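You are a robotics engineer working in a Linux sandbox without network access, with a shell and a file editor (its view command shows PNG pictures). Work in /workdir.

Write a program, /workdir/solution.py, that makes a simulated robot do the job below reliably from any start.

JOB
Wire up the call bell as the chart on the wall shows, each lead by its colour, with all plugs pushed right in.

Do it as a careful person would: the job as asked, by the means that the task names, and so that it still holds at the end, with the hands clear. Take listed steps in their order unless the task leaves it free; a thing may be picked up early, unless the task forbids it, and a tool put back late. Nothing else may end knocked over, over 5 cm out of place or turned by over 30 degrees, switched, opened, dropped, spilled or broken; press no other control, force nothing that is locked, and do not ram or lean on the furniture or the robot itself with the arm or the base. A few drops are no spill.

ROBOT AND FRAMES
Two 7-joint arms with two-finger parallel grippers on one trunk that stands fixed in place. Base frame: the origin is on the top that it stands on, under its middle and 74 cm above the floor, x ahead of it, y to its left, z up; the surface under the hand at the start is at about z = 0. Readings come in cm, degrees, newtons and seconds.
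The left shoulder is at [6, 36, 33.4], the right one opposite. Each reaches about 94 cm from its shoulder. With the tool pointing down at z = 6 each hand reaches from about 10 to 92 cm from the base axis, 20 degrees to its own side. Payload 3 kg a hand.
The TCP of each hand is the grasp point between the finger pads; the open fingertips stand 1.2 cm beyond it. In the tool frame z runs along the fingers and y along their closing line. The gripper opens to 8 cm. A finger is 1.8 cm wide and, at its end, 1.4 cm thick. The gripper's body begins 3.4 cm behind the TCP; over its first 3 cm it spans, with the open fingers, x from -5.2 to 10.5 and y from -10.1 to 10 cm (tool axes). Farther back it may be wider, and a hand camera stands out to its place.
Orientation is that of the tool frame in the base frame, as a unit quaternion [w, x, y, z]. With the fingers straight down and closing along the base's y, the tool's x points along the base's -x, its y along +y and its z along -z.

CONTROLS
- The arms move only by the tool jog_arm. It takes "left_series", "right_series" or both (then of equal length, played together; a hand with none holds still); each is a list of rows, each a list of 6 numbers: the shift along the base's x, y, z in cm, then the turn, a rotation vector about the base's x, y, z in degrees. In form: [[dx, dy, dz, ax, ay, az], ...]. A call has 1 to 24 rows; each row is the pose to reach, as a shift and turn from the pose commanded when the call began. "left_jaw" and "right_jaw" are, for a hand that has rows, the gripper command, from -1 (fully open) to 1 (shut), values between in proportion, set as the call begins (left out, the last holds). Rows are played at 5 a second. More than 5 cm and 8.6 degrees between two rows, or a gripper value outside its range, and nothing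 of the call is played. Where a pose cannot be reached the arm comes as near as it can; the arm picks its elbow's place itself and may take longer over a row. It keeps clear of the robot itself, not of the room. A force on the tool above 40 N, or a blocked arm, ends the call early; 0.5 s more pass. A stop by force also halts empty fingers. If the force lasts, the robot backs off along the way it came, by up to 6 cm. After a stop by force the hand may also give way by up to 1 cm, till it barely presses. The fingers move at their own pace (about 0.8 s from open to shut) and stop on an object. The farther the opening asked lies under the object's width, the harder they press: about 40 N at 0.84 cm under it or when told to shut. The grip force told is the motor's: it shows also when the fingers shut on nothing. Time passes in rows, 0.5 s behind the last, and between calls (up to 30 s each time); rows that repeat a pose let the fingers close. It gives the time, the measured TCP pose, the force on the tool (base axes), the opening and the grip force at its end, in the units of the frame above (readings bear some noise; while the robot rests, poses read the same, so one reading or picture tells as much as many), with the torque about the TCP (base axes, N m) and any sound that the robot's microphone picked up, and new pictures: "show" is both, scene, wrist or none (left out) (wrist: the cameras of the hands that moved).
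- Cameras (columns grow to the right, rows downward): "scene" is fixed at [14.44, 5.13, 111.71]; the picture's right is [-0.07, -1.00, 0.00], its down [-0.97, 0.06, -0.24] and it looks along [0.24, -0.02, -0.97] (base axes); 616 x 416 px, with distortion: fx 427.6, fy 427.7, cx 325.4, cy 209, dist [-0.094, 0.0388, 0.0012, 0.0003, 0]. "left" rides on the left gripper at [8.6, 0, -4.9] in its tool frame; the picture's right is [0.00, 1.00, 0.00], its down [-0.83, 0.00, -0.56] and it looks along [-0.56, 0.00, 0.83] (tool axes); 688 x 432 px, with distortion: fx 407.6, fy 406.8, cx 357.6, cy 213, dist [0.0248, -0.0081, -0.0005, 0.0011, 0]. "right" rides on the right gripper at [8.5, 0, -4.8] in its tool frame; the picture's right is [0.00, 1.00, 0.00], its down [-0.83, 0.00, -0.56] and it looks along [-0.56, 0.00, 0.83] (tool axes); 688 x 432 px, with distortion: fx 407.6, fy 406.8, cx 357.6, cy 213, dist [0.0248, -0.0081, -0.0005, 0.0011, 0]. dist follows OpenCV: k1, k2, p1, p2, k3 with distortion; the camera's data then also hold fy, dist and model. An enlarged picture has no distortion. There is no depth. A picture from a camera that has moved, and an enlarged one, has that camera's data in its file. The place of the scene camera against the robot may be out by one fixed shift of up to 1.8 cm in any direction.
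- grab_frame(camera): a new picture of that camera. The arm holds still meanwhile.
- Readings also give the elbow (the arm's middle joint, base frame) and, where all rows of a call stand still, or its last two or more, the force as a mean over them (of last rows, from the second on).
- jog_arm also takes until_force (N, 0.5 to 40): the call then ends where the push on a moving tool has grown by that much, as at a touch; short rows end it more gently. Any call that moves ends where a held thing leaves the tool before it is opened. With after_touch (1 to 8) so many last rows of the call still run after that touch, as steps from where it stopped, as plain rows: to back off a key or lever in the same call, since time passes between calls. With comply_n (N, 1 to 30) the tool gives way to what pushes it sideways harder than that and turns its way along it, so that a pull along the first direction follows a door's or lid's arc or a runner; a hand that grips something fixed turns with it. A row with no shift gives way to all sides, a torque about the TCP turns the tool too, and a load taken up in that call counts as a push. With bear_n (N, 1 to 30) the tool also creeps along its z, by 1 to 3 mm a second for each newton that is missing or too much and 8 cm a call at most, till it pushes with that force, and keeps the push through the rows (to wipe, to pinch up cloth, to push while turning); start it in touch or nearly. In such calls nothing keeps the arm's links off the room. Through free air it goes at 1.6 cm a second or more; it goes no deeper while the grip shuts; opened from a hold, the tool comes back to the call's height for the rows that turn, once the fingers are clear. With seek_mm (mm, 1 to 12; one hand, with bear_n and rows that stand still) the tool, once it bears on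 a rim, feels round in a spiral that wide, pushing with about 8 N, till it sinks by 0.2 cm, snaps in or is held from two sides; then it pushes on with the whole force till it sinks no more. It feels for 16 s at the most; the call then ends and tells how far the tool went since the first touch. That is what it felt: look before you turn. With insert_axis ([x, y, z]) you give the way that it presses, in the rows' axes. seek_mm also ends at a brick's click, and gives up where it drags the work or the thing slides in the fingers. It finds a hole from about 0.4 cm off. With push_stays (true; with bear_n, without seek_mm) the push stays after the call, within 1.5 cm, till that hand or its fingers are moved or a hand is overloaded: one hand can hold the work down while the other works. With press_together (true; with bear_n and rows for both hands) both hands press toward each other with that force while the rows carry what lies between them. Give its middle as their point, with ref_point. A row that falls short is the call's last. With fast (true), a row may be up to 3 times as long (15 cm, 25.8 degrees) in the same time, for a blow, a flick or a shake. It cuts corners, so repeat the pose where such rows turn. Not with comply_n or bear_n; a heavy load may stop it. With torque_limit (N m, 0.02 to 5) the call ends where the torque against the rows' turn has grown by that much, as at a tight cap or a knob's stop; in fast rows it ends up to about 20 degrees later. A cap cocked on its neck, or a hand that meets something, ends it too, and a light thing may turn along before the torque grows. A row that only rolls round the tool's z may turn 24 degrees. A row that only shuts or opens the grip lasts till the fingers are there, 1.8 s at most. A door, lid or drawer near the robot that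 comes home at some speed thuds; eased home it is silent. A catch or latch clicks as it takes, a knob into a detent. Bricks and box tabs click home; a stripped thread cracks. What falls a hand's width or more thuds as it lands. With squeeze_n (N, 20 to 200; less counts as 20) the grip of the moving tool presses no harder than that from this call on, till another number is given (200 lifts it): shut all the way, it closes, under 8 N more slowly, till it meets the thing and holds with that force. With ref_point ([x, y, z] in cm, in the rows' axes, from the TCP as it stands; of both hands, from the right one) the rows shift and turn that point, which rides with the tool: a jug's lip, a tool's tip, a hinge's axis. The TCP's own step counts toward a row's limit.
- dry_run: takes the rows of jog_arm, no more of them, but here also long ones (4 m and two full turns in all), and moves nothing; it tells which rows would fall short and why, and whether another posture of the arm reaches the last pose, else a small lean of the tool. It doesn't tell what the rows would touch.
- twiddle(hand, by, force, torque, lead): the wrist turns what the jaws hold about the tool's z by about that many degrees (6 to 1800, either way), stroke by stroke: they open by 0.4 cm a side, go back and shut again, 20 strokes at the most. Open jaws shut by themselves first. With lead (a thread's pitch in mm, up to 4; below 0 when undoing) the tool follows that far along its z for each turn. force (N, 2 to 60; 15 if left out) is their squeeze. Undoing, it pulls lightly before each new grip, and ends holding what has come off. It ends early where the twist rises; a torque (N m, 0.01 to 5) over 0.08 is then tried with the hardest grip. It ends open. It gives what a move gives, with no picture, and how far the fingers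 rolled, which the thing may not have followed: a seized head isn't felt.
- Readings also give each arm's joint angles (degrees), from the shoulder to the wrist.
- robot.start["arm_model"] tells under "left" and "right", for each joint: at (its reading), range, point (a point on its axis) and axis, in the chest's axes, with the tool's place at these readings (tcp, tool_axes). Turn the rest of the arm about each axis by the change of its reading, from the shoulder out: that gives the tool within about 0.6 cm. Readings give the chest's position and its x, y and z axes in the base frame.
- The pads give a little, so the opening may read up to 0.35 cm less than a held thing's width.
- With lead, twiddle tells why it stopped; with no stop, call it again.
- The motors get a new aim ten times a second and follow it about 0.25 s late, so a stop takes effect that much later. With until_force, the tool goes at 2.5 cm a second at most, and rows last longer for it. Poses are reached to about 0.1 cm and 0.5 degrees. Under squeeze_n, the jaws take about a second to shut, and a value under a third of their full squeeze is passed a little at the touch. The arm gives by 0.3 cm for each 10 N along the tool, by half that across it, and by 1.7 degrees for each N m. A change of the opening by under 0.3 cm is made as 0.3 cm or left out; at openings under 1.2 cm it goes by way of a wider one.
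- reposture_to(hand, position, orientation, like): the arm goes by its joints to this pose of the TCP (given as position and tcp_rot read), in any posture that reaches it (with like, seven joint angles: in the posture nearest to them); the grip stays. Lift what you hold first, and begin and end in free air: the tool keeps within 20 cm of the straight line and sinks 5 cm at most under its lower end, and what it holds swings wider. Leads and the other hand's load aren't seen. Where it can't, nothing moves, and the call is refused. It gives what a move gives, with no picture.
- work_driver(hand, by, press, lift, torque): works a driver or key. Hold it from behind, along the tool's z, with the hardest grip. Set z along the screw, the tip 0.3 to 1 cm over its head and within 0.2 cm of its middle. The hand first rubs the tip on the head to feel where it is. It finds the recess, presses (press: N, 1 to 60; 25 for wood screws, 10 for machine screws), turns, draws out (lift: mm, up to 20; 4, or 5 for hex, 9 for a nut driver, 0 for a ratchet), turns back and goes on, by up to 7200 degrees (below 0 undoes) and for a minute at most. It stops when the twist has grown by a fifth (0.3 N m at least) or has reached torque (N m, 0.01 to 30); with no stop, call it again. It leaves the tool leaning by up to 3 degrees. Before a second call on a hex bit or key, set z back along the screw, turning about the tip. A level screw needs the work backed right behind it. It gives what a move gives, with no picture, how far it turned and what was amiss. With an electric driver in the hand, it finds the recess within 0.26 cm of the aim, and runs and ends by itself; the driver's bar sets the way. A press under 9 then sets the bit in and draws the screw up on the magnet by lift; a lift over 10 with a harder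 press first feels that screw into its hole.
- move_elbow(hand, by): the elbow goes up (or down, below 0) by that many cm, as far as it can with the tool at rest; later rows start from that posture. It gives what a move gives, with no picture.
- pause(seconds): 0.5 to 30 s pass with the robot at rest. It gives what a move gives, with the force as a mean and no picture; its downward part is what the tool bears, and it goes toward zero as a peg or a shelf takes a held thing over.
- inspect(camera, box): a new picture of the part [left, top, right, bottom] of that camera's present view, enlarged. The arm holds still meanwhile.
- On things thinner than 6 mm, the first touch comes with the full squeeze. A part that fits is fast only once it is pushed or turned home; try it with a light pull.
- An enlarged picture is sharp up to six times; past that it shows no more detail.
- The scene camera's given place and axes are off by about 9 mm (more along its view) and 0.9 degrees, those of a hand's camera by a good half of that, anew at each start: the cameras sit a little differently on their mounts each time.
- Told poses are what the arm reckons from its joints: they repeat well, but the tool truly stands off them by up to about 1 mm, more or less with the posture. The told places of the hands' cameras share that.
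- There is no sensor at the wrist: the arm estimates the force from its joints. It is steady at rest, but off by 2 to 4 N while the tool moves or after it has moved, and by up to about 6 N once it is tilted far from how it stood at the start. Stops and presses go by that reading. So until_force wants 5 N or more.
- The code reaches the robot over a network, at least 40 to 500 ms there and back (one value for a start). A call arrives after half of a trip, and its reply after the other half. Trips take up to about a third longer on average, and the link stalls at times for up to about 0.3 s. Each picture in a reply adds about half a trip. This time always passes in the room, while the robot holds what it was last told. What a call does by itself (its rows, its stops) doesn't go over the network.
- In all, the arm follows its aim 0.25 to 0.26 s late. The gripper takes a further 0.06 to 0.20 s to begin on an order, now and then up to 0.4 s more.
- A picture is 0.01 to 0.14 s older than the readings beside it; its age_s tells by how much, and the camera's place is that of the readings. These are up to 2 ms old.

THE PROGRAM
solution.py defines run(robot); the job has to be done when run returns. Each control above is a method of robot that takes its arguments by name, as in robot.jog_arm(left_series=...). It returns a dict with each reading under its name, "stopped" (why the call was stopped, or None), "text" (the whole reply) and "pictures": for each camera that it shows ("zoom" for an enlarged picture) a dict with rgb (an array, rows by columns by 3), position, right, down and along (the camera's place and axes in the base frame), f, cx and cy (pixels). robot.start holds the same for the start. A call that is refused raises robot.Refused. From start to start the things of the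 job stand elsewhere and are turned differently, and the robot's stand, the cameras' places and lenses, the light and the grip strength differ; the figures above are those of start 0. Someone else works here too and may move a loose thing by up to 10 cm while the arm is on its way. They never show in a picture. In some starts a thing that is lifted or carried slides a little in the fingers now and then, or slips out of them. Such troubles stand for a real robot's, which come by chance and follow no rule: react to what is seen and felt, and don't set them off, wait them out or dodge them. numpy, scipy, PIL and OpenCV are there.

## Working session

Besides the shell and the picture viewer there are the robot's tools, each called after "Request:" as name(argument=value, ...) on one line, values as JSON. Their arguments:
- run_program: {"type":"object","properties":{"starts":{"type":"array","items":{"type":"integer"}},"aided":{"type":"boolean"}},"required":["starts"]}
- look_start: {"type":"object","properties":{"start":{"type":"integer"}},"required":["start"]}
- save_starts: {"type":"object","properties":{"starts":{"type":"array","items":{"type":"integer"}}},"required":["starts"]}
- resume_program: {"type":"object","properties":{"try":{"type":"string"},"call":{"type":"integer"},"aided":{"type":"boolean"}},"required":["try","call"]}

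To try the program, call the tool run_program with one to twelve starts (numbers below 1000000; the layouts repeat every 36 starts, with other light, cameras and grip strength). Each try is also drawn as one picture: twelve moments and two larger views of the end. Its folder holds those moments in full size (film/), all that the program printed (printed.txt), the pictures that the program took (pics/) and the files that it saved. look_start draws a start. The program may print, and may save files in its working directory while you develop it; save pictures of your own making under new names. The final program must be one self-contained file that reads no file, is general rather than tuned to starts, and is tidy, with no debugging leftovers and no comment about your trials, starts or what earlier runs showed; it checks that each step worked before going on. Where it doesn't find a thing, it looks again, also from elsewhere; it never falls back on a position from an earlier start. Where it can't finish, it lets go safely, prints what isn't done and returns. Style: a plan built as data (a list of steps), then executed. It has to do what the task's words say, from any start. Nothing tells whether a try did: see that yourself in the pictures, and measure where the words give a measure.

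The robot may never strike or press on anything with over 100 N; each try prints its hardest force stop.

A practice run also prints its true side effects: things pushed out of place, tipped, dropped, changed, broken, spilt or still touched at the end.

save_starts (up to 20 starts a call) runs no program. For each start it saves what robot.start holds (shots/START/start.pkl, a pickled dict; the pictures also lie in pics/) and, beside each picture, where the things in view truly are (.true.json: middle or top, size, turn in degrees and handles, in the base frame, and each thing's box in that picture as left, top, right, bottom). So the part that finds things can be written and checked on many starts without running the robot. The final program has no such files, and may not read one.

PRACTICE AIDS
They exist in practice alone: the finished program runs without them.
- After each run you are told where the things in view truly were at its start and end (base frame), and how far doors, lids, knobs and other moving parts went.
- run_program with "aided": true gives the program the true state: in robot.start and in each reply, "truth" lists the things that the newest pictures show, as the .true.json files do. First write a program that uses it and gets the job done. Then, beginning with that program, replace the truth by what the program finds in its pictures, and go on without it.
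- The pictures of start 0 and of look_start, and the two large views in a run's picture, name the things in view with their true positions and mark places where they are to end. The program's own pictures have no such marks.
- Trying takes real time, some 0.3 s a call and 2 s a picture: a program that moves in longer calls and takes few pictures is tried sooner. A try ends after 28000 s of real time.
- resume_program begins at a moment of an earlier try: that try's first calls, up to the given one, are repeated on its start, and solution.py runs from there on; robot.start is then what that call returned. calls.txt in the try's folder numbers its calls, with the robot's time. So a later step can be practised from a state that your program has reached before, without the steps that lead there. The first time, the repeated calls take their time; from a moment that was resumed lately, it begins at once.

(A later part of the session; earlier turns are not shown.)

Request:
run_program(starts=[0,1,2,4,6,9,12,13,19,25,29,30])

```text
start 0: the program ran to its end; ended at 75 s after 49 calls; force stops 0; side effects: none; picture: runs/007_start0/film.png
truly, at the start (base frame, cm): black lead middle [18.3, 19.2, 0.8]; black plug middle [28.7, 25.2, 1.3], turned -76.0 degrees; black plug middle [30.4, 18.7, 1.4], turned -78.0 degrees; green lead middle [30.3, 16.3, 0.9]; green plug middle [43.2, 14.2, 1.3], turned -115.0 degrees; green plug middle [40.4, 8.0, 1.3], turned -115.0 degrees; red lead middle [32.0, -1.5, 0.9]; red plug middle [44.6, 2.0, 1.3], turned -90.0 degrees; red plug middle [44.6, -4.8, 1.3], turned -90.0 degrees; yellow lead middle [27.0, -12.1, 0.9]; yellow plug middle [39.7, -9.2, 1.3], turned -93.0 degrees; yellow plug middle [39.4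, -16.0, 1.3], turned -93.0 degrees; blue lead middle [26.0, -21.6, 0.8]; blue plug middle [38.9, -19.5, 1.3], turned -96.0 degrees; blue plug middle [38.3, -26.2, 1.3], turned -96.0 degrees
truly, at the end (base frame, cm): black lead middle [18.3, 19.2, 0.8]; black plug middle [28.7, 25.2, 1.3], turned -76.0 degrees; black plug middle [30.4, 18.7, 1.4], turned -78.0 degrees; green lead middle [30.3, 16.3, 0.9]; green plug middle [43.2, 14.2, 1.3], turned -115.0 degrees; green plug middle [40.4, 8.0, 1.3], turned -115.0 degrees; red lead middle [32.0, -1.5, 0.9]; red plug middle [44.6, 2.0, 1.3], turned -90.0 degrees; red plug middle [44.6, -4.8, 1.3], turned -90.0 degrees; yellow lead middle [27.0, -12.1, 0.9]; yellow plug middle [39.7, -9.2, 1.3], turned -93.0 degrees; yellow plug middle [39.4, -16.0, 1.3], turned -93.0 degrees; blue lead middle [26.0, -21.6, 0.8]; blue plug middle [38.9, -19.5, 1.3], turned -96.0 degrees; blue plug middle [38.3, -26.2, 1.3], turned -96.0 degrees
  
#24 picture left over
#25 t=39.0 reposture_to left 0 {} -> p=[35.03, -1.96, 45.98] F=[1.0, 2.0, -2.5] o=8.01 g=0.0 q=[31, -29, 26, 134, -22, 53, 67] DEV 0 
#26 t=40.4 jog_arm left 3 {} -> p=[35.03, -1.99, 45.97] F=[1.0, 1.9, -2.6] o=8.01 g=0.1 q=[31, -29, 26, 134, -22, 53, 67]  
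#27 picture left chart
#28 t=43.5 reposture_to left 0 {} -> p=[27.96, 37.05, 59.99] F=[0.5, 0.6, 0.0] o=8.01 g=0.1 q=[-2, -52, 0, 121, 0, 111, -2] DEV 0 
#29 t=44.9 jog_arm left 3 {} -> p=[28.04, 36.95, 60.0] F=[0.1, 0.6, 0.5] o=8.01 g=0.1 q=[-2, -52, 0, 121, 0, 111, -2]  
#30 t=48.5 reposture_to right 0 {} -> p=[39.48, 16.52, 28.21] F=[1.1, 0.0, 1.3] o=8.01 g=0.0 q=[87, 18, -33, 105, 11, 60, 50] DEV 1 
#31 t=49.8 jog_arm right 3 {} -> p=[39.49, 16.49, 28.22] F=[0.6, 0.3, 0.6] o=8.01 g=0.0 q=[88, 18, -33, 106, 11, 60, 51]  
#32 picture right survey
#33 t=52.2 reposture_to right 0 {} -> p=[41.72, 12.61, 21.78] F=[1.5, 0.1, 0.3] o=8.01 g=0.0 q=[82, 15, -28, 122, 7, 36, 15] DEV 4 
#34 t=53.5 jog_arm right 3 {} -> p=[41.62, 12.73, 21.75] F=[1.8, -0.5, 0.3] o=8.01 g=0.1 q=[82, 15, -28, 122, 6, 36, 16]  
#35 picture right survey
#36 t=56.6 reposture_to right 0 {} -> p=[41.16, 15.62, 21.75] F=[1.5, -0.7, -0.5] o=8.01 g=0.1 q=[89, 24, -33, 110, 4, 50, 85] DEV 2 
#37 t=58.0 jog_arm right 3 {} -> p=[41.16, 15.56, 21.74] F=[2.4, 0.2, 0.0] o=8.01 g=0.0 q=[89, 24, -34, 109, 4, 51, 86]  
#38 picture right survey
#39 t=60.4 reposture_to right 0 {} -> p=[41.82, 4.47, 14.92] F=[3.8, 0.6, -1.5] o=8.01 g=0.1 q=[89, 16, -40, 138, -34, 17, 84] DEV 1 
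#40 t=61.8 jog_arm right 3 {} -> p=[41.85, 4.48, 14.94] F=[3.5, 0.6, -1.1] o=8.01 g=0.0 q=[89, 16, -40, 138, -34, 17, 84]  
#41 picture right survey
#42 t=64.2 reposture_to right 0 {} -> p=[41.85, 22.49, 14.98] F=[3.0, -1.1, -0.1] o=8.01 g=0.0 q=[90, 37, -31, 105, -9, 32, 73] DEV 1 
#43 t=65.6 jog_arm right 3 {} -> p=[41.85, 22.48, 14.98] F=[3.2, -1.1, -0.1] o=8.01 g=0.1 q=[90, 37, -31, 105, -9, 32, 73]  
#44 picture right survey
#45 t=67.8 reposture_to right 0 {} -> p=[25.96, 16.53, 24.0] F=[2.2, -0.1, -0.7] o=8.01 g=0.1 q=[89, 9, -20, 122, 4, 49, 66] DEV 3 
#46 t=69.2 jog_arm right 3 {} -> p=[26.0, 16.52, 24.03] F=[2.3, 0.5, -0.2] o=8.01 g=0.1 q=[89, 9, -20, 122, 4, 50, 66]  
#47 picture right over
#48 t=73.1 reposture_to right 0 {} -> p=[28.02, -37.02, 59.99] F=[1.7, 1.3, -0.4] o=8.01 g=0.2 q=[-2, -52, 0, 121, 0, 111, -3] DEV 0 
#49 t=74.5 jog_arm right 3 {} -> p=[28.01, -37.01, 59.99] F=[2.3, 0.6, 0.2] o=8.01 g=0.1 q=[-2, -52, 0, 121, 0, 110, -2]

start 1: the program crashed; ended at 4 s after 2 calls; force stops 0; side effects: none; picture: runs/007_start1/film.png
truly, at the start (base frame, cm): black lead middle [34.1, 23.7, 0.9]; black plug middle [45.9, 26.1, 1.3], turned -95.0 degrees; black plug middle [45.3, 19.3, 1.3], turned -95.0 degrees; green lead middle [31.2, 9.0, 0.9]; green plug middle [42.9, 14.8, 1.3], turned -79.0 degrees; green plug middle [44.2, 8.1, 1.3], turned -79.0 degrees; red lead middle [21.9, -4.4, 0.8]; red plug middle [33.3, 2.3, 1.3], turned -74.0 degrees; red plug middle [34.8, -4.4, 1.3], turned -75.0 degrees; yellow lead middle [31.8, -5.8, 0.9]; yellow plug middle [43.2, 0.4, 1.3], turned -77.0 degrees; yellow plug middle [44.8, -6.2, 1.3], turned -77.0 degrees; blue lead middle [31.2, -23.6, 0.9]; blue plug middle [43.9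, -20.6, 1.3], turned -92.0 degrees; blue plug middle [43.7, -27.4, 1.3], turned -92.0 degrees
truly, at the end (base frame, cm): black lead middle [34.1, 23.7, 0.9]; black plug middle [45.9, 26.1, 1.3], turned -95.0 degrees; black plug middle [45.3, 19.3, 1.3], turned -95.0 degrees; green lead middle [31.2, 9.0, 0.9]; green plug middle [42.9, 14.8, 1.3], turned -79.0 degrees; green plug middle [44.2, 8.1, 1.3], turned -79.0 degrees; red lead middle [21.9, -4.4, 0.8]; red plug middle [33.3, 2.3, 1.3], turned -74.0 degrees; red plug middle [34.8, -4.4, 1.3], turned -75.0 degrees; yellow lead middle [31.8, -5.8, 0.9]; yellow plug middle [43.2, 0.4, 1.3], turned -77.0 degrees; yellow plug middle [44.8, -6.2, 1.3], turned -77.0 degrees; blue lead middle [31.2, -23.6, 0.9]; blue plug middle [43.9, -20.6, 1.3], turned -92.0 degrees; blue plug middle [43.7, -27.4, 1.3], turned -92.0 degrees
#1 t=2.2 jog_arm left 8 {} -> p=[37.99, 18.55, 36.0] F=[2.2, -0.3, 0.6] o=8.0 g=0.0 q=[16, -35, 11, 147, 7, 67, 23]  
#2 t=4.1 jog_arm right 5 {} -> p=[42.0, -18.57, 34.62] F=[-0.6, -0.2, 0.4] o=8.0 g=0.0 q=[58, -31, -29, 143, -16, 65, 39]  stopped in row 3 (right hand): the arm was blocked (forearm on something outside); the commanded pose is now the measured one
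      ['the right forearm leant on something, up to 55 N', 'stops so far: 1', 'stopped in row 3 (right hand): the arm was blocked (forearm on something outside); the commanded pose is now the measured one']
Traceback (most recent call last):
  File "solution.py", line 420, in run
    hand.move(Pose([38, hand.pose.p[1], 36], attitude()))
    ~~~~~~~~~^^^^^^^^^^^^^^^^^^^^^^^^^^^^^^^^^^^^^^^^^^^^
  File "solution.py", line 314, in move
    raise Setback(f"the {self.side} hand did not get to its place ({reply['stopped'] or 'out of reach'})")
<run_path>.Setback: the right hand did not get to its place (stopped in row 3 (right hand): the arm was blocked (forearm on something outside); the commanded pose is now the measured one)

start 2: the program crashed; ended at 4 s after 2 calls; force stops 0; side effects: none; picture: runs/007_start2/film.png
truly, at the start (base frame, cm): black lead middle [27.4, 18.8, 0.9]; black plug middle [37.7, 25.1, 1.3], turned -75.0 degrees; black plug middle [39.5, 18.5, 1.3], turned -75.0 degrees; green lead middle [21.7, 14.3, 0.8]; green plug middle [34.8, 13.1, 1.3], turned -109.0 degrees; green plug middle [32.0, 6.4, 1.3], turned -111.0 degrees; red lead middle [31.7, 6.0, 0.9]; red plug middle [44.7, 7.2, 1.3], turned -100.0 degrees; red plug middle [43.6, 0.5, 1.3], turned -100.0 degrees; yellow lead middle [20.3, -10.0, 0.7]; yellow plug middle [32.9, -6.8, 1.3], turned -91.0 degrees; yellow plug middle [32.8, -13.5, 1.3], turned -91.0 degrees; blue lead middle [24.9, -27.3, 0.7]; blue plug middle [35.9, -20.3, 1.3], turned -72.0 degrees; blue plug middle [38.0, -26.8, 1.3], turned -72.0 degrees
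truly, at the end (base frame, cm): black lead middle [27.4, 18.8, 0.9]; black plug middle [37.7, 25.1, 1.3], turned -75.0 degrees; black plug middle [39.5, 18.5, 1.3], turned -75.0 degrees; green lead middle [21.7, 14.3, 0.8]; green plug middle [34.8, 13.1, 1.3], turned -109.0 degrees; green plug middle [32.0, 6.4, 1.3], turned -111.0 degrees; red lead middle [31.7, 6.0, 0.9]; red plug middle [44.7, 7.2, 1.3], turned -100.0 degrees; red plug middle [43.6, 0.5, 1.3], turned -100.0 degrees; yellow lead middle [20.3, -10.0, 0.7]; yellow plug middle [32.9, -6.8, 1.3], turned -91.0 degrees; yellow plug middle [32.8, -13.5, 1.3], turned -91.0 degrees; blue lead middle [24.9, -27.3, 0.7]; blue plug middle [35.9, -20.3, 1.3], turned -72.0 degrees; blue plug middle [38.0, -26.8, 1.3], turned -72.0 degrees
#1 t=2.2 jog_arm left 8 {} -> p=[37.98, 17.35, 36.01] F=[1.0, 0.9, 0.2] o=7.99 g=0.0 q=[20, -34, 9, 146, 6, 67, 25]  
#2 t=3.5 jog_arm right 5 {} -> p=[39.87, -16.69, 35.41] F=[0.4, -2.2, 1.1] o=7.99 g=0.1 q=[62, -33, -28, 144, -17, 67, 44]  stopped in row 4 (right hand): the arm was blocked (forearm on something outside); the commanded pose is now the measured one
      ['the right forearm leant on something, up to 50 N', 'stops so far: 1', 'stopped in row 4 (right hand): the arm was blocked (forearm on something outside); the commanded pose is now the measured one']
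Traceback (most recent call last):
  File "solution.py", line 420, in run
    hand.move(Pose([38, hand.pose.p[1], 36], attitude()))
    ~~~~~~~~~^^^^^^^^^^^^^^^^^^^^^^^^^^^^^^^^^^^^^^^^^^^^
  File "solution.py", line 314, in move
    raise Setback(f"the {self.side} hand did not get to its place ({reply['stopped'] or 'out of reach'})")
<run_path>.Setback: the right hand did not get to its place (stopped in row 4 (right hand): the arm was blocked (forearm on something outside); the commanded pose is now the measured one)

start 4: the program ran to its end; ended at 68 s after 49 calls; force stops 0; side effects: none; picture: runs/007_start4/film.png
truly, at the start (base frame, cm): black lead middle [30.3, 21.8, 0.9]; black plug middle [40.0, 29.1, 1.3], turned -69.0 degrees; black plug middle [42.3, 22.7, 1.3], turned -69.0 degrees; green lead middle [25.3, 15.0, 1.0]; green plug middle [37.9, 18.2, 1.3], turned -92.0 degrees; green plug middle [37.9, 11.4, 1.3], turned -90.0 degrees; red lead middle [23.2, 0.7, 0.8]; red plug middle [35.1, 7.3, 1.3], turned -73.0 degrees; red plug middle [35.5, 0.7, 1.3], turned -74.0 degrees; yellow lead middle [23.7, -5.1, 0.8]; yellow plug middle [36.3, -3.8, 1.3], turned -95.0 degrees; yellow plug middle [35.8, -10.6, 1.3], turned -103.0 degrees; blue lead middle [20.1, -16.9, 0.7]; blue plug middle [33.3, -14.6, 1.3], turned -91.0 degrees; blue plug middle [32.2, -21.2, 1.3], turned -98.0 degrees
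truly, at the end (base frame, cm): black lead middle [30.3, 21.8, 0.9]; black plug middle [40.0, 29.1, 1.3], turned -69.0 degrees; black plug middle [42.3, 22.7, 1.3], turned -69.0 degrees; green lead middle [25.3, 15.0, 1.0]; green plug middle [37.9, 18.2, 1.3], turned -92.0 degrees; green plug middle [37.9, 11.4, 1.3], turned -90.0 degrees; red lead middle [23.2, 0.7, 0.8]; red plug middle [35.1, 7.3, 1.3], turned -73.0 degrees; red plug middle [35.5, 0.7, 1.3], turned -74.0 degrees; yellow lead middle [23.7, -5.1, 0.8]; yellow plug middle [36.3, -3.8, 1.3], turned -95.0 degrees; yellow plug middle [35.8, -10.6, 1.3], turned -103.0 degrees; blue lead middle [20.1, -16.9, 0.7]; blue plug middle [33.3, -14.6, 1.3], turned -91.0 degrees; blue plug middle [32.2, -21.2, 1.3], turned -98.0 degrees
picture left over
#25 t=35.2 reposture_to left 0 {} -> p=[35.0, -2.01, 45.98] F=[0.0, 0.3, -0.5] o=7.99 g=0.0 q=[31, -29, 26, 134, -22, 53, 67] DEV 0 
#26 t=36.5 jog_arm left 3 {} -> p=[35.01, -2.01, 45.98] F=[0.0, 0.9, -0.8] o=7.99 g=0.0 q=[31, -29, 26, 134, -22, 54, 67]  
#27 picture left chart
#28 t=39.4 reposture_to left 0 {} -> p=[27.92, 37.03, 59.96] F=[0.5, 0.6, 0.3] o=7.99 g=0.1 q=[-2, -52, 0, 121, 0, 111, -2] DEV 0 
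#29 t=40.7 jog_arm left 3 {} -> p=[28.08, 36.97, 60.04] F=[0.1, 0.4, 0.0] o=7.99 g=0.1 q=[-2, -52, 0, 121, 0, 111, -2]  
#30 t=44.1 reposture_to right 0 {} -> p=[39.57, 16.5, 28.24] F=[-0.5, 0.5, 0.3] o=7.99 g=0.1 q=[88, 18, -33, 105, 11, 60, 50] DEV 1 
#31 t=45.4 jog_arm right 3 {} -> p=[39.54, 16.48, 28.23] F=[-0.5, 0.5, 0.1] o=7.99 g=0.1 q=[87, 18, -33, 106, 11, 60, 50]  
#32 picture right survey
#33 t=47.4 reposture_to right 0 {} -> p=[41.7, 12.65, 21.77] F=[-1.5, 1.5, 1.1] o=7.99 g=0.0 q=[82, 15, -28, 122, 7, 35, 15] DEV 3 
#34 t=48.6 jog_arm right 3 {} -> p=[41.59, 12.62, 21.74] F=[-1.7, 1.9, 0.7] o=7.99 g=0.0 q=[82, 15, -28, 122, 6, 36, 15]  
#35 picture right survey
#36 t=51.4 reposture_to right 0 {} -> p=[41.22, 15.6, 21.72] F=[-1.7, -1.1, 0.6] o=7.99 g=0.1 q=[87, 23, -32, 109, 3, 50, 86] DEV 0 
#37 t=52.7 jog_arm right 3 {} -> p=[41.14, 15.61, 21.77] F=[-1.5, 0.3, -0.1] o=7.99 g=0.1 q=[88, 23, -32, 110, 2, 50, 86]  
#38 picture right survey
#39 t=54.7 reposture_to right 0 {} -> p=[41.81, 4.51, 14.92] F=[-1.7, -0.4, 1.0] o=7.99 g=0.0 q=[90, 16, -40, 138, -34, 16, 84] DEV 1 
#40 t=55.9 jog_arm right 3 {} -> p=[41.82, 4.53, 15.02] F=[-2.3, -0.2, 0.4] o=7.99 g=0.1 q=[89, 16, -40, 138, -33, 17, 83]  
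#41 picture right survey
#42 t=58.0 reposture_to right 0 {} -> p=[41.82, 22.45, 14.95] F=[-2.0, -0.7, 2.0] o=7.99 g=0.0 q=[90, 37, -31, 105, -9, 32, 73] DEV 1 
#43 t=59.3 jog_arm right 3 {} -> p=[41.81, 22.5, 14.97] F=[-2.6, 0.0, 1.9] o=7.99 g=0.0 q=[89, 37, -31, 105, -9, 32, 73]  
#44 picture right survey
#45 t=61.3 reposture_to right 0 {} -> p=[25.95, 16.44, 24.04] F=[-1.4, 0.8, 0.6] o=7.99 g=0.0 q=[89, 9, -20, 122, 4, 49, 66] DEV 3 
#46 t=62.6 jog_arm right 3 {} -> p=[26.02, 16.55, 23.97] F=[-0.7, 1.0, 0.1] o=7.99 g=0.0 q=[89, 9, -20, 122, 4, 50, 66]  
#47 picture right over
#48 t=66.2 reposture_to right 0 {} -> p=[27.98, -37.06, 59.97] F=[-2.5, -1.2, -0.3] o=7.99 g=0.0 q=[-3, -52, 0, 121, 0, 111, -3] DEV 0 
#49 t=67.6 jog_arm right 3 {} -> p=[28.01, -36.97, 60.05] F=[-2.3, -1.1, 0.2] o=7.99 g=0.2 q=[-3, -52, 0, 121, 0, 111, -2]

start 6: the program ran to its end; ended at 74 s after 49 calls; force stops 0; side effects: none; picture: runs/007_start6/film.png
truly, at the start (base frame, cm): black lead middle [21.0, 15.7, 0.7]; black plug middle [31.5, 23.5, 1.3], turned -65.0 degrees; black plug middle [31.6, 16.8, 1.3], turned -60.0 degrees; green lead middle [31.7, 10.0, 0.9]; green plug middle [44.1, 14.1, 1.3], turned -85.0 degrees; green plug middle [44.5, 7.3, 1.3], turned -87.0 degrees; red lead middle [20.9, -4.7, 0.7]; red plug middle [32.2, 1.7, 1.3], turned -76.0 degrees; red plug middle [33.9, -4.8, 1.3], turned -76.0 degrees; yellow lead middle [30.6, -10.5, 1.0]; yellow plug middle [43.3, -7.3, 1.3], turned -95.0 degrees; yellow plug middle [42.7, -14.1, 1.3], turned -95.0 degrees; blue lead middle [18.8, -16.2, 0.7]; blue plug middle [31.1, -12.0, 1.3], turned -86.0 degrees; blue plug middle [31.6, -18.7, 1.3], turned -86.0 degrees
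truly, at the end (base frame, cm): black lead middle [21.0, 15.7, 0.7]; black plug middle [31.5, 23.5, 1.3], turned -65.0 degrees; black plug middle [31.6, 16.8, 1.3], turned -60.0 degrees; green lead middle [31.7, 10.0, 0.9]; green plug middle [44.1, 14.1, 1.3], turned -85.0 degrees; green plug middle [44.5, 7.3, 1.3], turned -87.0 degrees; red lead middle [20.9, -4.7, 0.7]; red plug middle [32.2, 1.7, 1.3], turned -76.0 degrees; red plug middle [33.9, -4.8, 1.3], turned -76.0 degrees; yellow lead middle [30.6, -10.5, 1.0]; yellow plug middle [43.3, -7.3, 1.3], turned -95.0 degrees; yellow plug middle [42.7, -14.1, 1.3], turned -95.0 degrees; blue lead middle [18.8, -16.2, 0.7]; blue plug middle [31.1, -12.0, 1.3], turned -86.0 degrees; blue plug middle [31.6, -18.7, 1.3], turned -86.0 degrees
 48, 66]  
#24 picture left over
#25 t=38.5 reposture_to left 0 {} -> p=[35.05, -1.96, 46.01] F=[-0.4, -3.6, 0.2] o=8.0 g=0.0 q=[31, -29, 26, 134, -21, 53, 67] DEV 0 
#26 t=39.8 jog_arm left 3 {} -> p=[34.93, -2.07, 45.96] F=[-1.0, -3.2, 0.4] o=8.0 g=0.1 q=[31, -29, 26, 134, -22, 53, 67]  
#27 picture left chart
#28 t=42.9 reposture_to left 0 {} -> p=[27.99, 36.96, 60.04] F=[-2.4, -0.4, -0.8] o=8.0 g=0.1 q=[-2, -52, 0, 121, 0, 111, -2] DEV 0 
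#29 t=44.3 jog_arm left 3 {} -> p=[28.08, 37.02, 59.92] F=[-2.0, -0.3, -0.8] o=8.0 g=0.0 q=[-2, -52, 0, 121, 0, 110, -3]  
#30 t=47.8 reposture_to right 0 {} -> p=[39.49, 16.5, 28.19] F=[0.9, -2.0, -1.0] o=8.0 g=0.0 q=[88, 18, -33, 106, 11, 60, 50] DEV 1 
#31 t=49.2 jog_arm right 3 {} -> p=[39.51, 16.48, 28.3] F=[0.5, -1.5, -0.7] o=8.0 g=0.0 q=[88, 18, -33, 106, 11, 60, 50]  
#32 picture right survey
#33 t=51.5 reposture_to right 0 {} -> p=[41.64, 12.59, 21.73] F=[-0.4, 0.1, 1.7] o=8.0 g=0.0 q=[82, 15, -29, 122, 7, 35, 15] DEV 3 
#34 t=52.9 jog_arm right 3 {} -> p=[41.69, 12.73, 21.73] F=[-0.9, -0.1, 1.4] o=8.0 g=0.0 q=[82, 15, -29, 122, 7, 36, 15]  
#35 picture right survey
#36 t=56.0 reposture_to right 0 {} -> p=[41.2, 15.6, 21.74] F=[0.1, -1.7, -0.7] o=8.0 g=0.1 q=[88, 23, -32, 110, 3, 50, 86] DEV 0 
#37 t=57.4 jog_arm right 3 {} -> p=[41.2, 15.6, 21.77] F=[0.1, -1.6, -0.7] o=8.0 g=0.0 q=[88, 23, -32, 110, 3, 50, 86]  
#38 picture right survey
#39 t=59.7 reposture_to right 0 {} -> p=[41.79, 4.44, 14.94] F=[-0.5, -0.7, 2.0] o=8.0 g=0.0 q=[88, 16, -39, 138, -35, 17, 84] DEV 1 
#40 t=61.1 jog_arm right 3 {} -> p=[41.87, 4.54, 14.95] F=[-0.9, -0.6, 1.8] o=8.0 g=0.1 q=[88, 16, -39, 138, -35, 17, 84]  
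#41 picture right survey
#42 t=63.5 reposture_to right 0 {} -> p=[41.83, 22.55, 14.95] F=[-0.4, -1.6, 0.3] o=8.0 g=0.1 q=[90, 37, -31, 105, -8, 32, 73] DEV 1 
#43 t=64.9 jog_arm right 3 {} -> p=[41.82, 22.47, 15.0] F=[0.3, -0.5, 0.3] o=8.0 g=0.0 q=[90, 37, -31, 106, -9, 31, 73]  
#44 picture right survey
#45 t=67.1 reposture_to right 0 {} -> p=[26.0, 16.48, 23.94] F=[-0.2, 1.1, -0.2] o=8.0 g=0.0 q=[90, 9, -21, 122, 4, 49, 67] DEV 4 
#46 t=68.7 jog_arm right 3 {} -> p=[25.99, 16.54, 24.0] F=[-0.5, 1.5, 0.0] o=8.0 g=0.2 q=[89, 9, -21, 122, 5, 50, 66]  
#47 picture right over
#48 t=72.6 reposture_to right 0 {} -> p=[27.95, -36.96, 60.0] F=[1.0, -0.7, 0.1] o=8.0 g=0.2 q=[-2, -52, 0, 121, 0, 111, -2] DEV 0 
#49 t=74.0 jog_arm right 3 {} -> p=[28.06, -37.03, 60.0] F=[0.5, -1.0, 0.0] o=8.0 g=0.0 q=[-2, -52, 0, 121, 0, 111, -3]

start 9: the program ran to its end; ended at 86 s after 49 calls; force stops 0; side effects: none; picture: runs/007_start9/film.png
truly, at the start (base frame, cm): black lead middle [31.6, 27.1, 0.9]; black plug middle [43.5, 28.8, 1.3], turned -98.0 degrees; green lead middle [27.7, 18.1, 0.9]; green plug middle [40.4, 15.2, 1.3], turned -118.0 degrees; green plug middle [37.2, 9.2, 1.3], turned -118.0 degrees; red lead middle [25.4, 1.8, 0.8]; red plug middle [38.4, 2.9, 1.3], turned -100.0 degrees; red plug middle [37.2, -3.7, 1.3], turned -100.0 degrees; yellow lead middle [24.2, -11.4, 0.8]; yellow plug middle [37.9, -8.8, 1.3], turned -86.0 degrees; yellow plug middle [35.6, -15.5, 1.3], turned -93.0 degrees; blue lead middle [30.7, -21.3, 0.9]; blue plug middle [43.6, -19.3, 1.3], turned -97.0 degrees; blue plug middle [42.8, -26.0, 1.3], turned -97.0 degrees
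truly, at the end (base frame, cm): black lead middle [31.6, 27.1, 0.9]; black plug middle [43.5, 28.8, 1.3], turned -98.0 degrees; black plug middle [42.6, 22.1, 1.3], turned -98.0 degrees; green lead middle [27.7, 18.1, 0.9]; green plug middle [40.4, 15.2, 1.3], turned -118.0 degrees; green plug middle [37.2, 9.2, 1.3], turned -118.0 degrees; red lead middle [25.4, 1.8, 0.8]; red plug middle [38.4, 2.9, 1.3], turned -100.0 degrees; red plug middle [37.2, -3.7, 1.3], turned -100.0 degrees; yellow lead middle [24.2, -11.4, 0.8]; yellow plug middle [37.9, -8.8, 1.3], turned -86.0 degrees; yellow plug middle [35.6, -15.5, 1.3], turned -93.0 degrees; blue lead middle [30.7, -21.3, 0.9]; blue plug middle [43.6, -19.3, 1.3], turned -97.0 degrees; blue plug middle [42.8, -26.0, 1.3], turned -97.0 degrees
0, 131, 0, 48, 67]  
#24 picture left over
#25 t=44.8 reposture_to left 0 {} -> p=[34.99, -1.95, 46.0] F=[0.2, -0.8, -0.8] o=8.0 g=0.1 q=[31, -29, 26, 134, -22, 53, 67] DEV 1 
#26 t=46.4 jog_arm left 3 {} -> p=[35.0, -1.97, 45.98] F=[-0.3, -1.1, -0.6] o=8.0 g=0.0 q=[31, -29, 26, 134, -21, 53, 66]  
#27 picture left chart
#28 t=50.0 reposture_to left 0 {} -> p=[27.98, 37.07, 60.02] F=[-0.5, -0.2, -0.7] o=8.0 g=0.1 q=[-2, -52, 0, 121, 0, 111, -3] DEV 0 
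#29 t=51.7 jog_arm left 3 {} -> p=[27.98, 36.96, 60.01] F=[-0.5, -0.6, -0.9] o=8.0 g=0.0 q=[-2, -52, 0, 121, 0, 111, -2]  
#30 t=55.4 reposture_to right 0 {} -> p=[39.48, 16.56, 28.16] F=[0.2, 1.1, 0.2] o=8.0 g=0.1 q=[87, 18, -33, 106, 11, 60, 50] DEV 1 
#31 t=57.0 jog_arm right 3 {} -> p=[39.56, 16.38, 28.3] F=[0.1, 1.3, 0.5] o=8.0 g=0.1 q=[87, 18, -33, 106, 11, 60, 50]  
#32 picture right survey
#33 t=59.8 reposture_to right 0 {} -> p=[41.64, 12.64, 21.75] F=[0.1, 1.1, 1.1] o=8.0 g=0.1 q=[82, 15, -28, 122, 6, 35, 15] DEV 3 
#34 t=61.4 jog_arm right 3 {} -> p=[41.64, 12.66, 21.75] F=[0.5, -0.2, 0.9] o=8.0 g=0.1 q=[82, 15, -28, 122, 7, 35, 15]  
#35 picture right survey
#36 t=65.0 reposture_to right 0 {} -> p=[41.19, 15.61, 21.74] F=[0.9, 2.1, -0.6] o=8.0 g=0.1 q=[88, 24, -32, 109, 3, 50, 86] DEV 1 
#37 t=66.6 jog_arm right 3 {} -> p=[41.17, 15.57, 21.75] F=[0.7, 1.6, -0.1] o=8.0 g=0.1 q=[88, 23, -32, 110, 3, 50, 85]  
#38 picture right survey
#39 t=69.4 reposture_to right 0 {} -> p=[41.8, 4.53, 14.98] F=[-1.0, 0.7, 0.0] o=8.0 g=0.1 q=[89, 16, -39, 138, -35, 16, 84] DEV 1 
#40 t=71.0 jog_arm right 3 {} -> p=[41.9, 4.5, 14.94] F=[-0.7, 0.3, -0.4] o=8.0 g=0.0 q=[88, 16, -39, 137, -34, 18, 84]  
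#41 picture right survey
#42 t=73.8 reposture_to right 0 {} -> p=[41.82, 22.49, 14.93] F=[-0.3, 0.7, 0.0] o=8.0 g=0.0 q=[90, 37, -31, 105, -9, 32, 73] DEV 1 
#43 t=75.5 jog_arm right 3 {} -> p=[41.85, 22.46, 14.95] F=[-0.5, 0.4, -0.2] o=8.0 g=0.0 q=[89, 37, -31, 106, -9, 31, 73]  
#44 picture right survey
#45 t=78.3 reposture_to right 0 {} -> p=[26.03, 16.5, 24.0] F=[0.6, 0.6, 1.4] o=8.0 g=0.0 q=[89, 9, -20, 122, 4, 49, 66] DEV 3 
#46 t=79.8 jog_arm right 3 {} -> p=[26.01, 16.52, 23.99] F=[0.1, 0.2, 1.0] o=8.0 g=0.1 q=[89, 9, -20, 122, 4, 50, 66]  
#47 picture right over
#48 t=84.3 reposture_to right 0 {} -> p=[27.94, -37.02, 60.02] F=[0.6, 0.2, 1.6] o=8.0 g=0.1 q=[-2, -52, 0, 121, 0, 111, -3] DEV 0 
#49 t=85.9 jog_arm right 3 {} -> p=[28.12, -36.98, 60.01] F=[0.0, 0.5, 0.4] o=8.0 g=0.1 q=[-2, -52, 0, 121, 0, 111, -2]

start 12: the program crashed; ended at 5 s after 2 calls; force stops 0; side effects: none; picture: runs/007_start12/film.png
truly, at the start (base frame, cm): black lead middle [24.3, 27.1, 1.0]; black plug middle [35.8, 24.1, 1.3], turned -120.0 degrees; black plug middle [32.6, 18.3, 1.3], turned -124.0 degrees; green lead middle [32.1, 20.1, 0.9]; green plug middle [44.6, 16.5, 1.3], turned -121.0 degrees; green plug middle [41.1, 10.7, 1.3], turned -121.0 degrees; red lead middle [26.7, -2.1, 0.9]; red plug middle [39.3, 3.3, 1.3], turned -77.0 degrees; red plug middle [38.8, -3.0, 1.3], turned -79.0 degrees; yellow lead middle [29.7, -11.6, 0.9]; yellow plug middle [42.6, -9.3, 1.3], turned -90.0 degrees; yellow plug middle [41.8, -16.1, 1.3], turned -97.0 degrees; blue lead middle [26.6, -26.0, 0.9]; blue plug middle [38.4, -20.3, 1.3], turned -79.0 degrees; blue plug middle [39.6, -26.9, 1.3], turned -79.0 degrees
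truly, at the end (base frame, cm): black lead middle [24.3, 27.1, 1.0]; black plug middle [35.8, 24.1, 1.3], turned -120.0 degrees; black plug middle [32.6, 18.3, 1.3], turned -124.0 degrees; green lead middle [32.1, 20.1, 0.9]; green plug middle [44.6, 16.5, 1.3], turned -121.0 degrees; green plug middle [41.1, 10.7, 1.3], turned -121.0 degrees; red lead middle [26.7, -2.1, 0.9]; red plug middle [39.3, 3.3, 1.3], turned -77.0 degrees; red plug middle [38.8, -3.0, 1.3], turned -79.0 degrees; yellow lead middle [29.7, -11.6, 0.9]; yellow plug middle [42.6, -9.3, 1.3], turned -90.0 degrees; yellow plug middle [41.8, -16.1, 1.3], turned -97.0 degrees; blue lead middle [26.6, -26.0, 0.9]; blue plug middle [38.4, -20.3, 1.3], turned -79.0 degrees; blue plug middle [39.6, -26.9, 1.3], turned -79.0 degrees
#1 t=2.2 jog_arm left 8 {} -> p=[37.96, 24.58, 36.01] F=[1.7, -2.6, -1.8] o=8.0 g=0.0 q=[11, -40, 8, 151, 5, 69, 15]  
#2 t=4.5 jog_arm right 5 {} -> p=[38.59, -15.38, 35.61] F=[1.8, -0.7, -1.4] o=8.0 g=0.1 q=[59, -33, -24, 144, -14, 67, 44]  stopped in row 5 (right hand): the arm was blocked (forearm on something outside); the commanded pose is now the measured one
      ['the right forearm leant on something, up to 68 N', 'hardest press of base, trunk or arm so far: 34 N', 'stops so far: 1', 'stopped in row 5 (right hand): the arm was blocked (forearm on something outside); the commanded pose is now the measured one']
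Traceback (most recent call last):
  File "solution.py", line 420, in run
    hand.move(Pose([38, hand.pose.p[1], 36], attitude()))
    ~~~~~~~~~^^^^^^^^^^^^^^^^^^^^^^^^^^^^^^^^^^^^^^^^^^^^
  File "solution.py", line 314, in move
    raise Setback(f"the {self.side} hand did not get to its place ({reply['stopped'] or 'out of reach'})")
<run_path>.Setback: the right hand did not get to its place (stopped in row 5 (right hand): the arm was blocked (forearm on something outside); the commanded pose is now the measured one)

start 13: the program crashed; ended at 4 s after 2 calls; force stops 0; side effects: none; picture: runs/007_start13/film.png
truly, at the start (base frame, cm): black lead middle [29.4, 27.5, 0.9]; black plug middle [40.9, 23.9, 1.3], turned -124.0 degrees; black plug middle [37.1, 18.2, 1.3], turned -124.0 degrees; green lead middle [31.3, 11.1, 0.9]; green plug middle [44.1, 13.7, 1.3], turned -94.0 degrees; green plug middle [43.7, 6.9, 1.3], turned -94.0 degrees; red lead middle [25.5, -6.5, 0.8]; red plug middle [35.2, 2.3, 1.3], turned -62.0 degrees; red plug middle [38.1, -3.9, 1.3], turned -65.0 degrees; yellow lead middle [24.4, -14.8, 1.0]; yellow plug middle [35.9, -9.9, 1.3], turned -79.0 degrees; yellow plug middle [37.6, -15.6, 1.3], turned -84.0 degrees; blue lead middle [27.6, -25.5, 0.9]; blue plug middle [39.5, -20.2, 1.3], turned -81.0 degrees; blue plug middle [40.6, -26.9, 1.3], turned -81.0 degrees
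truly, at the end (base frame, cm): black lead middle [29.4, 27.5, 0.9]; black plug middle [40.9, 23.9, 1.3], turned -124.0 degrees; black plug middle [37.1, 18.2, 1.3], turned -124.0 degrees; green lead middle [31.3, 11.1, 0.9]; green plug middle [44.1, 13.7, 1.3], turned -94.0 degrees; green plug middle [43.7, 6.9, 1.3], turned -94.0 degrees; red lead middle [25.5, -6.5, 0.8]; red plug middle [35.2, 2.3, 1.3], turned -62.0 degrees; red plug middle [38.1, -3.9, 1.3], turned -65.0 degrees; yellow lead middle [24.4, -14.8, 1.0]; yellow plug middle [35.9, -9.9, 1.3], turned -79.0 degrees; yellow plug middle [37.6, -15.6, 1.3], turned -84.0 degrees; blue lead middle [27.6, -25.5, 0.9]; blue plug middle [39.5, -20.2, 1.3], turned -81.0 degrees; blue plug middle [40.6, -26.9, 1.3], turned -81.0 degrees
#1 t=2.0 jog_arm left 7 {} -> p=[37.98, 15.1, 35.99] F=[-1.5, 0.8, 1.0] o=8.01 g=0.1 q=[25, -31, 7, 145, 4, 66, 30]  
#2 t=3.9 jog_arm right 4 {} -> p=[40.59, -21.69, 34.95] F=[-1.3, 2.0, -0.5] o=8.01 g=0.0 q=[45, -34, -20, 147, -13, 66, 33]  stopped in row 3 (right hand): the arm was blocked (forearm on something outside); the commanded pose is now the measured one
      ['the right forearm leant on something, up to 58 N', 'hardest press of base, trunk or arm so far: 35 N', 'stops so far: 1', 'stopped in row 3 (right hand): the arm was blocked (forearm on something outside); the commanded pose is now the measured one']
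Traceback (most recent call last):
  File "solution.py", line 420, in run
    hand.move(Pose([38, hand.pose.p[1], 36], attitude()))
    ~~~~~~~~~^^^^^^^^^^^^^^^^^^^^^^^^^^^^^^^^^^^^^^^^^^^^
  File "solution.py", line 314, in move
    raise Setback(f"the {self.side} hand did not get to its place ({reply['stopped'] or 'out of reach'})")
<run_path>.Setback: the right hand did not get to its place (stopped in row 3 (right hand): the arm was blocked (forearm on something outside); the commanded pose is now the measured one)

start 19: the program ran to its end; ended at 63 s after 49 calls; force stops 0; side effects: none; picture: runs/007_start19/film.png
truly, at the start (base frame, cm): black lead middle [31.7, 24.4, 0.9]; black plug middle [41.2, 31.8, 1.3], turned -68.0 degrees; black plug middle [43.7, 25.5, 1.3], turned -68.0 degrees; green lead middle [19.3, 18.0, 0.7]; green plug middle [31.7, 22.6, 1.3], turned -84.0 degrees; green plug middle [32.0, 14.3, 1.3], turned -91.0 degrees; red lead middle [29.8, 6.4, 0.9]; red plug middle [42.8, 7.3, 1.3], turned -101.0 degrees; red plug middle [41.5, 0.6, 1.3], turned -101.0 degrees; yellow lead middle [18.0, -9.6, 0.6]; yellow plug middle [28.8, -2.3, 1.3], turned -71.0 degrees; yellow plug middle [31.0, -8.7, 1.3], turned -71.0 degrees; blue lead middle [27.9, -15.1, 0.9]; blue plug middle [41.2, -13.0, 1.3], turned -104.0 degrees; blue plug middle [39.6, -19.5, 1.3], turned -104.0 degrees
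truly, at the end (base frame, cm): black lead middle [31.7, 24.4, 0.9]; black plug middle [41.2, 31.8, 1.3], turned -68.0 degrees; black plug middle [43.7, 25.5, 1.3], turned -68.0 degrees; green lead middle [19.3, 18.0, 0.7]; green plug middle [31.7, 22.6, 1.3], turned -84.0 degrees; green plug middle [32.0, 14.3, 1.3], turned -91.0 degrees; red lead middle [29.8, 6.4, 0.9]; red plug middle [42.8, 7.3, 1.3], turned -101.0 degrees; red plug middle [41.5, 0.6, 1.3], turned -101.0 degrees; yellow lead middle [18.0, -9.6, 0.6]; yellow plug middle [28.8, -2.3, 1.3], turned -71.0 degrees; yellow plug middle [31.0, -8.7, 1.3], turned -71.0 degrees; blue lead middle [27.9, -15.1, 0.9]; blue plug middle [41.2, -13.0, 1.3], turned -104.0 degrees; blue plug middle [39.6, -19.5, 1.3], turned -104.0 degrees
 picture left over
#25 t=32.6 reposture_to left 0 {} -> p=[34.97, -1.97, 46.02] F=[-0.1, -0.6, -0.1] o=7.99 g=0.0 q=[31, -29, 26, 134, -22, 53, 67] DEV 0 
#26 t=33.8 jog_arm left 3 {} -> p=[35.07, -1.97, 46.03] F=[0.3, -1.6, -1.2] o=7.99 g=0.0 q=[31, -29, 26, 134, -22, 54, 67]  
#27 picture left chart
#28 t=36.4 reposture_to left 0 {} -> p=[27.97, 37.01, 60.0] F=[1.5, 1.0, -0.5] o=7.99 g=0.0 q=[-2, -52, 0, 121, 0, 111, -2] DEV 0 
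#29 t=37.6 jog_arm left 3 {} -> p=[27.99, 37.0, 59.98] F=[1.4, 1.1, -1.3] o=7.99 g=0.1 q=[-2, -52, 0, 121, 0, 111, -2]  
#30 t=41.0 reposture_to right 0 {} -> p=[39.47, 16.56, 28.24] F=[3.2, 0.8, -1.3] o=7.99 g=0.1 q=[87, 18, -32, 105, 11, 60, 50] DEV 2 
#31 t=42.2 jog_arm right 3 {} -> p=[39.51, 16.42, 28.24] F=[3.6, -0.3, -1.2] o=7.99 g=0.0 q=[87, 18, -32, 106, 11, 59, 51]  
#32 picture right survey
#33 t=44.0 reposture_to right 0 {} -> p=[41.66, 12.61, 21.81] F=[1.8, 2.0, -0.5] o=7.99 g=0.1 q=[82, 15, -28, 122, 6, 36, 15] DEV 4 
#34 t=45.2 jog_arm right 3 {} -> p=[41.61, 12.7, 21.69] F=[2.1, 2.9, 0.0] o=7.99 g=0.1 q=[82, 15, -28, 122, 6, 36, 16]  
#35 picture right survey
#36 t=47.9 reposture_to right 0 {} -> p=[41.17, 15.59, 21.76] F=[3.0, 0.2, -1.4] o=7.99 g=0.1 q=[88, 23, -32, 110, 3, 50, 86] DEV 1 
#37 t=49.0 jog_arm right 3 {} -> p=[41.16, 15.6, 21.77] F=[3.1, 0.2, -1.6] o=7.99 g=0.1 q=[88, 23, -32, 110, 3, 50, 86]  
#38 picture right survey
#39 t=50.9 reposture_to right 0 {} -> p=[41.78, 4.53, 14.95] F=[2.0, 2.0, -0.7] o=7.99 g=0.0 q=[89, 16, -39, 138, -35, 17, 84] DEV 1 
#40 t=52.1 jog_arm right 3 {} -> p=[41.92, 4.46, 14.95] F=[0.0, 2.3, -1.2] o=7.99 g=0.1 q=[88, 16, -39, 138, -34, 17, 84]  
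#41 picture right survey
#42 t=54.1 reposture_to right 0 {} -> p=[41.83, 22.55, 14.97] F=[2.7, -0.2, -0.5] o=7.99 g=0.0 q=[91, 37, -32, 105, -7, 32, 72] DEV 1 
#43 t=55.3 jog_arm right 3 {} -> p=[41.83, 22.44, 14.92] F=[1.8, -0.6, 0.1] o=7.99 g=0.1 q=[91, 37, -32, 106, -7, 31, 72]  
#44 picture right survey
#45 t=57.1 reposture_to right 0 {} -> p=[25.97, 16.5, 23.97] F=[1.2, -0.4, -2.1] o=7.99 g=0.0 q=[87, 9, -18, 122, 3, 49, 67] DEV 1 
#46 t=58.3 jog_arm right 3 {} -> p=[26.01, 16.51, 24.05] F=[1.6, -0.2, -2.1] o=7.99 g=0.1 q=[87, 9, -18, 122, 4, 50, 66]  
#47 picture right over
#48 t=61.8 reposture_to right 0 {} -> p=[28.02, -37.04, 60.03] F=[1.9, 0.8, -0.8] o=7.99 g=0.1 q=[-2, -52, 0, 121, 0, 111, -3] DEV 0 
#49 t=63.0 jog_arm right 3 {} -> p=[27.96, -36.95, 60.0] F=[1.9, 0.3, -1.0] o=7.99 g=0.0 q=[-2, -52, 0, 121, 0, 111, -2]

start 25: the program ran to its end; ended at 71 s after 49 calls; force stops 0; side effects: none; picture: runs/007_start25/film.png
truly, at the start (base frame, cm): black lead middle [22.6, 22.7, 0.8]; black plug middle [32.4, 29.8, 1.3], turned -67.0 degrees; black plug middle [34.6, 23.4, 1.4], turned -74.0 degrees; green lead middle [31.6, 18.5, 0.9]; green plug middle [43.8, 22.9, 1.3], turned -85.0 degrees; green plug middle [44.6, 16.2, 1.3], turned -87.0 degrees; red lead middle [22.3, 4.7, 0.7]; red plug middle [35.0, 7.6, 1.3], turned -92.0 degrees; red plug middle [34.7, 0.9, 1.3], turned -92.0 degrees; yellow lead middle [20.6, -6.9, 0.7]
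truly, at the end (base frame, cm): black lead middle [22.6, 22.7, 0.8]; black plug middle [32.4, 29.8, 1.3], turned -67.0 degrees; black plug middle [34.6, 23.4, 1.4], turned -74.0 degrees; green lead middle [31.6, 18.5, 0.9]; green plug middle [43.8, 22.9, 1.3], turned -85.0 degrees; green plug middle [44.6, 16.2, 1.3], turned -87.0 degrees; red lead middle [22.3, 4.7, 0.7]; red plug middle [35.0, 7.6, 1.3], turned -92.0 degrees; red plug middle [34.7, 0.9, 1.3], turned -92.0 degrees; yellow lead middle [20.6, -6.9, 0.7]; yellow plug middle [33.0, -3.0, 1.3], turned -87.0 degrees; yellow plug middle [33.3, -9.7, 1.3], turned -87.0 degrees; blue lead middle [24.2, -20.6, 0.8]; blue plug middle [36.2, -15.3, 1.3], turned -81.0 degrees; blue plug middle [37.2, -22.0, 1.3], turned -81.0 degrees
1, 131, 1, 48, 67]  
#24 picture left over
#25 t=36.9 reposture_to left 0 {} -> p=[34.97, -1.99, 45.99] F=[1.6, -0.9, -0.9] o=8.0 g=0.0 q=[31, -29, 27, 134, -21, 53, 67] DEV 1 
#26 t=38.2 jog_arm left 3 {} -> p=[34.97, -2.0, 45.97] F=[1.5, -2.3, 0.1] o=8.0 g=0.0 q=[31, -29, 27, 134, -22, 53, 67]  
#27 picture left chart
#28 t=41.2 reposture_to left 0 {} -> p=[28.02, 37.02, 60.05] F=[0.8, -0.5, -0.6] o=8.0 g=0.1 q=[-2, -52, 0, 121, 0, 111, -2] DEV 0 
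#29 t=42.5 jog_arm left 3 {} -> p=[28.03, 37.02, 59.94] F=[0.7, -0.2, 0.0] o=8.0 g=0.0 q=[-2, -52, 0, 121, 0, 110, -2]  
#30 t=46.0 reposture_to right 0 {} -> p=[39.5, 16.49, 28.19] F=[0.7, 0.8, 1.2] o=8.0 g=0.1 q=[88, 18, -33, 106, 12, 60, 50] DEV 1 
#31 t=47.3 jog_arm right 3 {} -> p=[39.49, 16.49, 28.2] F=[0.8, 0.1, 1.1] o=8.0 g=0.1 q=[88, 18, -33, 106, 11, 59, 50]  
#32 picture right survey
#33 t=49.5 reposture_to right 0 {} -> p=[41.68, 12.67, 21.81] F=[-0.6, 0.5, -0.4] o=8.0 g=0.0 q=[82, 15, -28, 122, 7, 36, 15] DEV 4 
#34 t=51.0 jog_arm right 3 {} -> p=[41.59, 12.63, 21.7] F=[-0.4, 0.4, 0.4] o=8.0 g=0.0 q=[82, 15, -29, 122, 6, 35, 16]  
#35 picture right survey
#36 t=54.0 reposture_to right 0 {} -> p=[41.17, 15.6, 21.73] F=[-0.7, -0.5, 0.5] o=8.0 g=0.0 q=[89, 24, -34, 109, 4, 50, 85] DEV 2 
#37 t=55.3 jog_arm right 3 {} -> p=[41.15, 15.6, 21.73] F=[-0.8, -0.4, 0.6] o=8.0 g=0.0 q=[89, 24, -34, 110, 4, 50, 85]  
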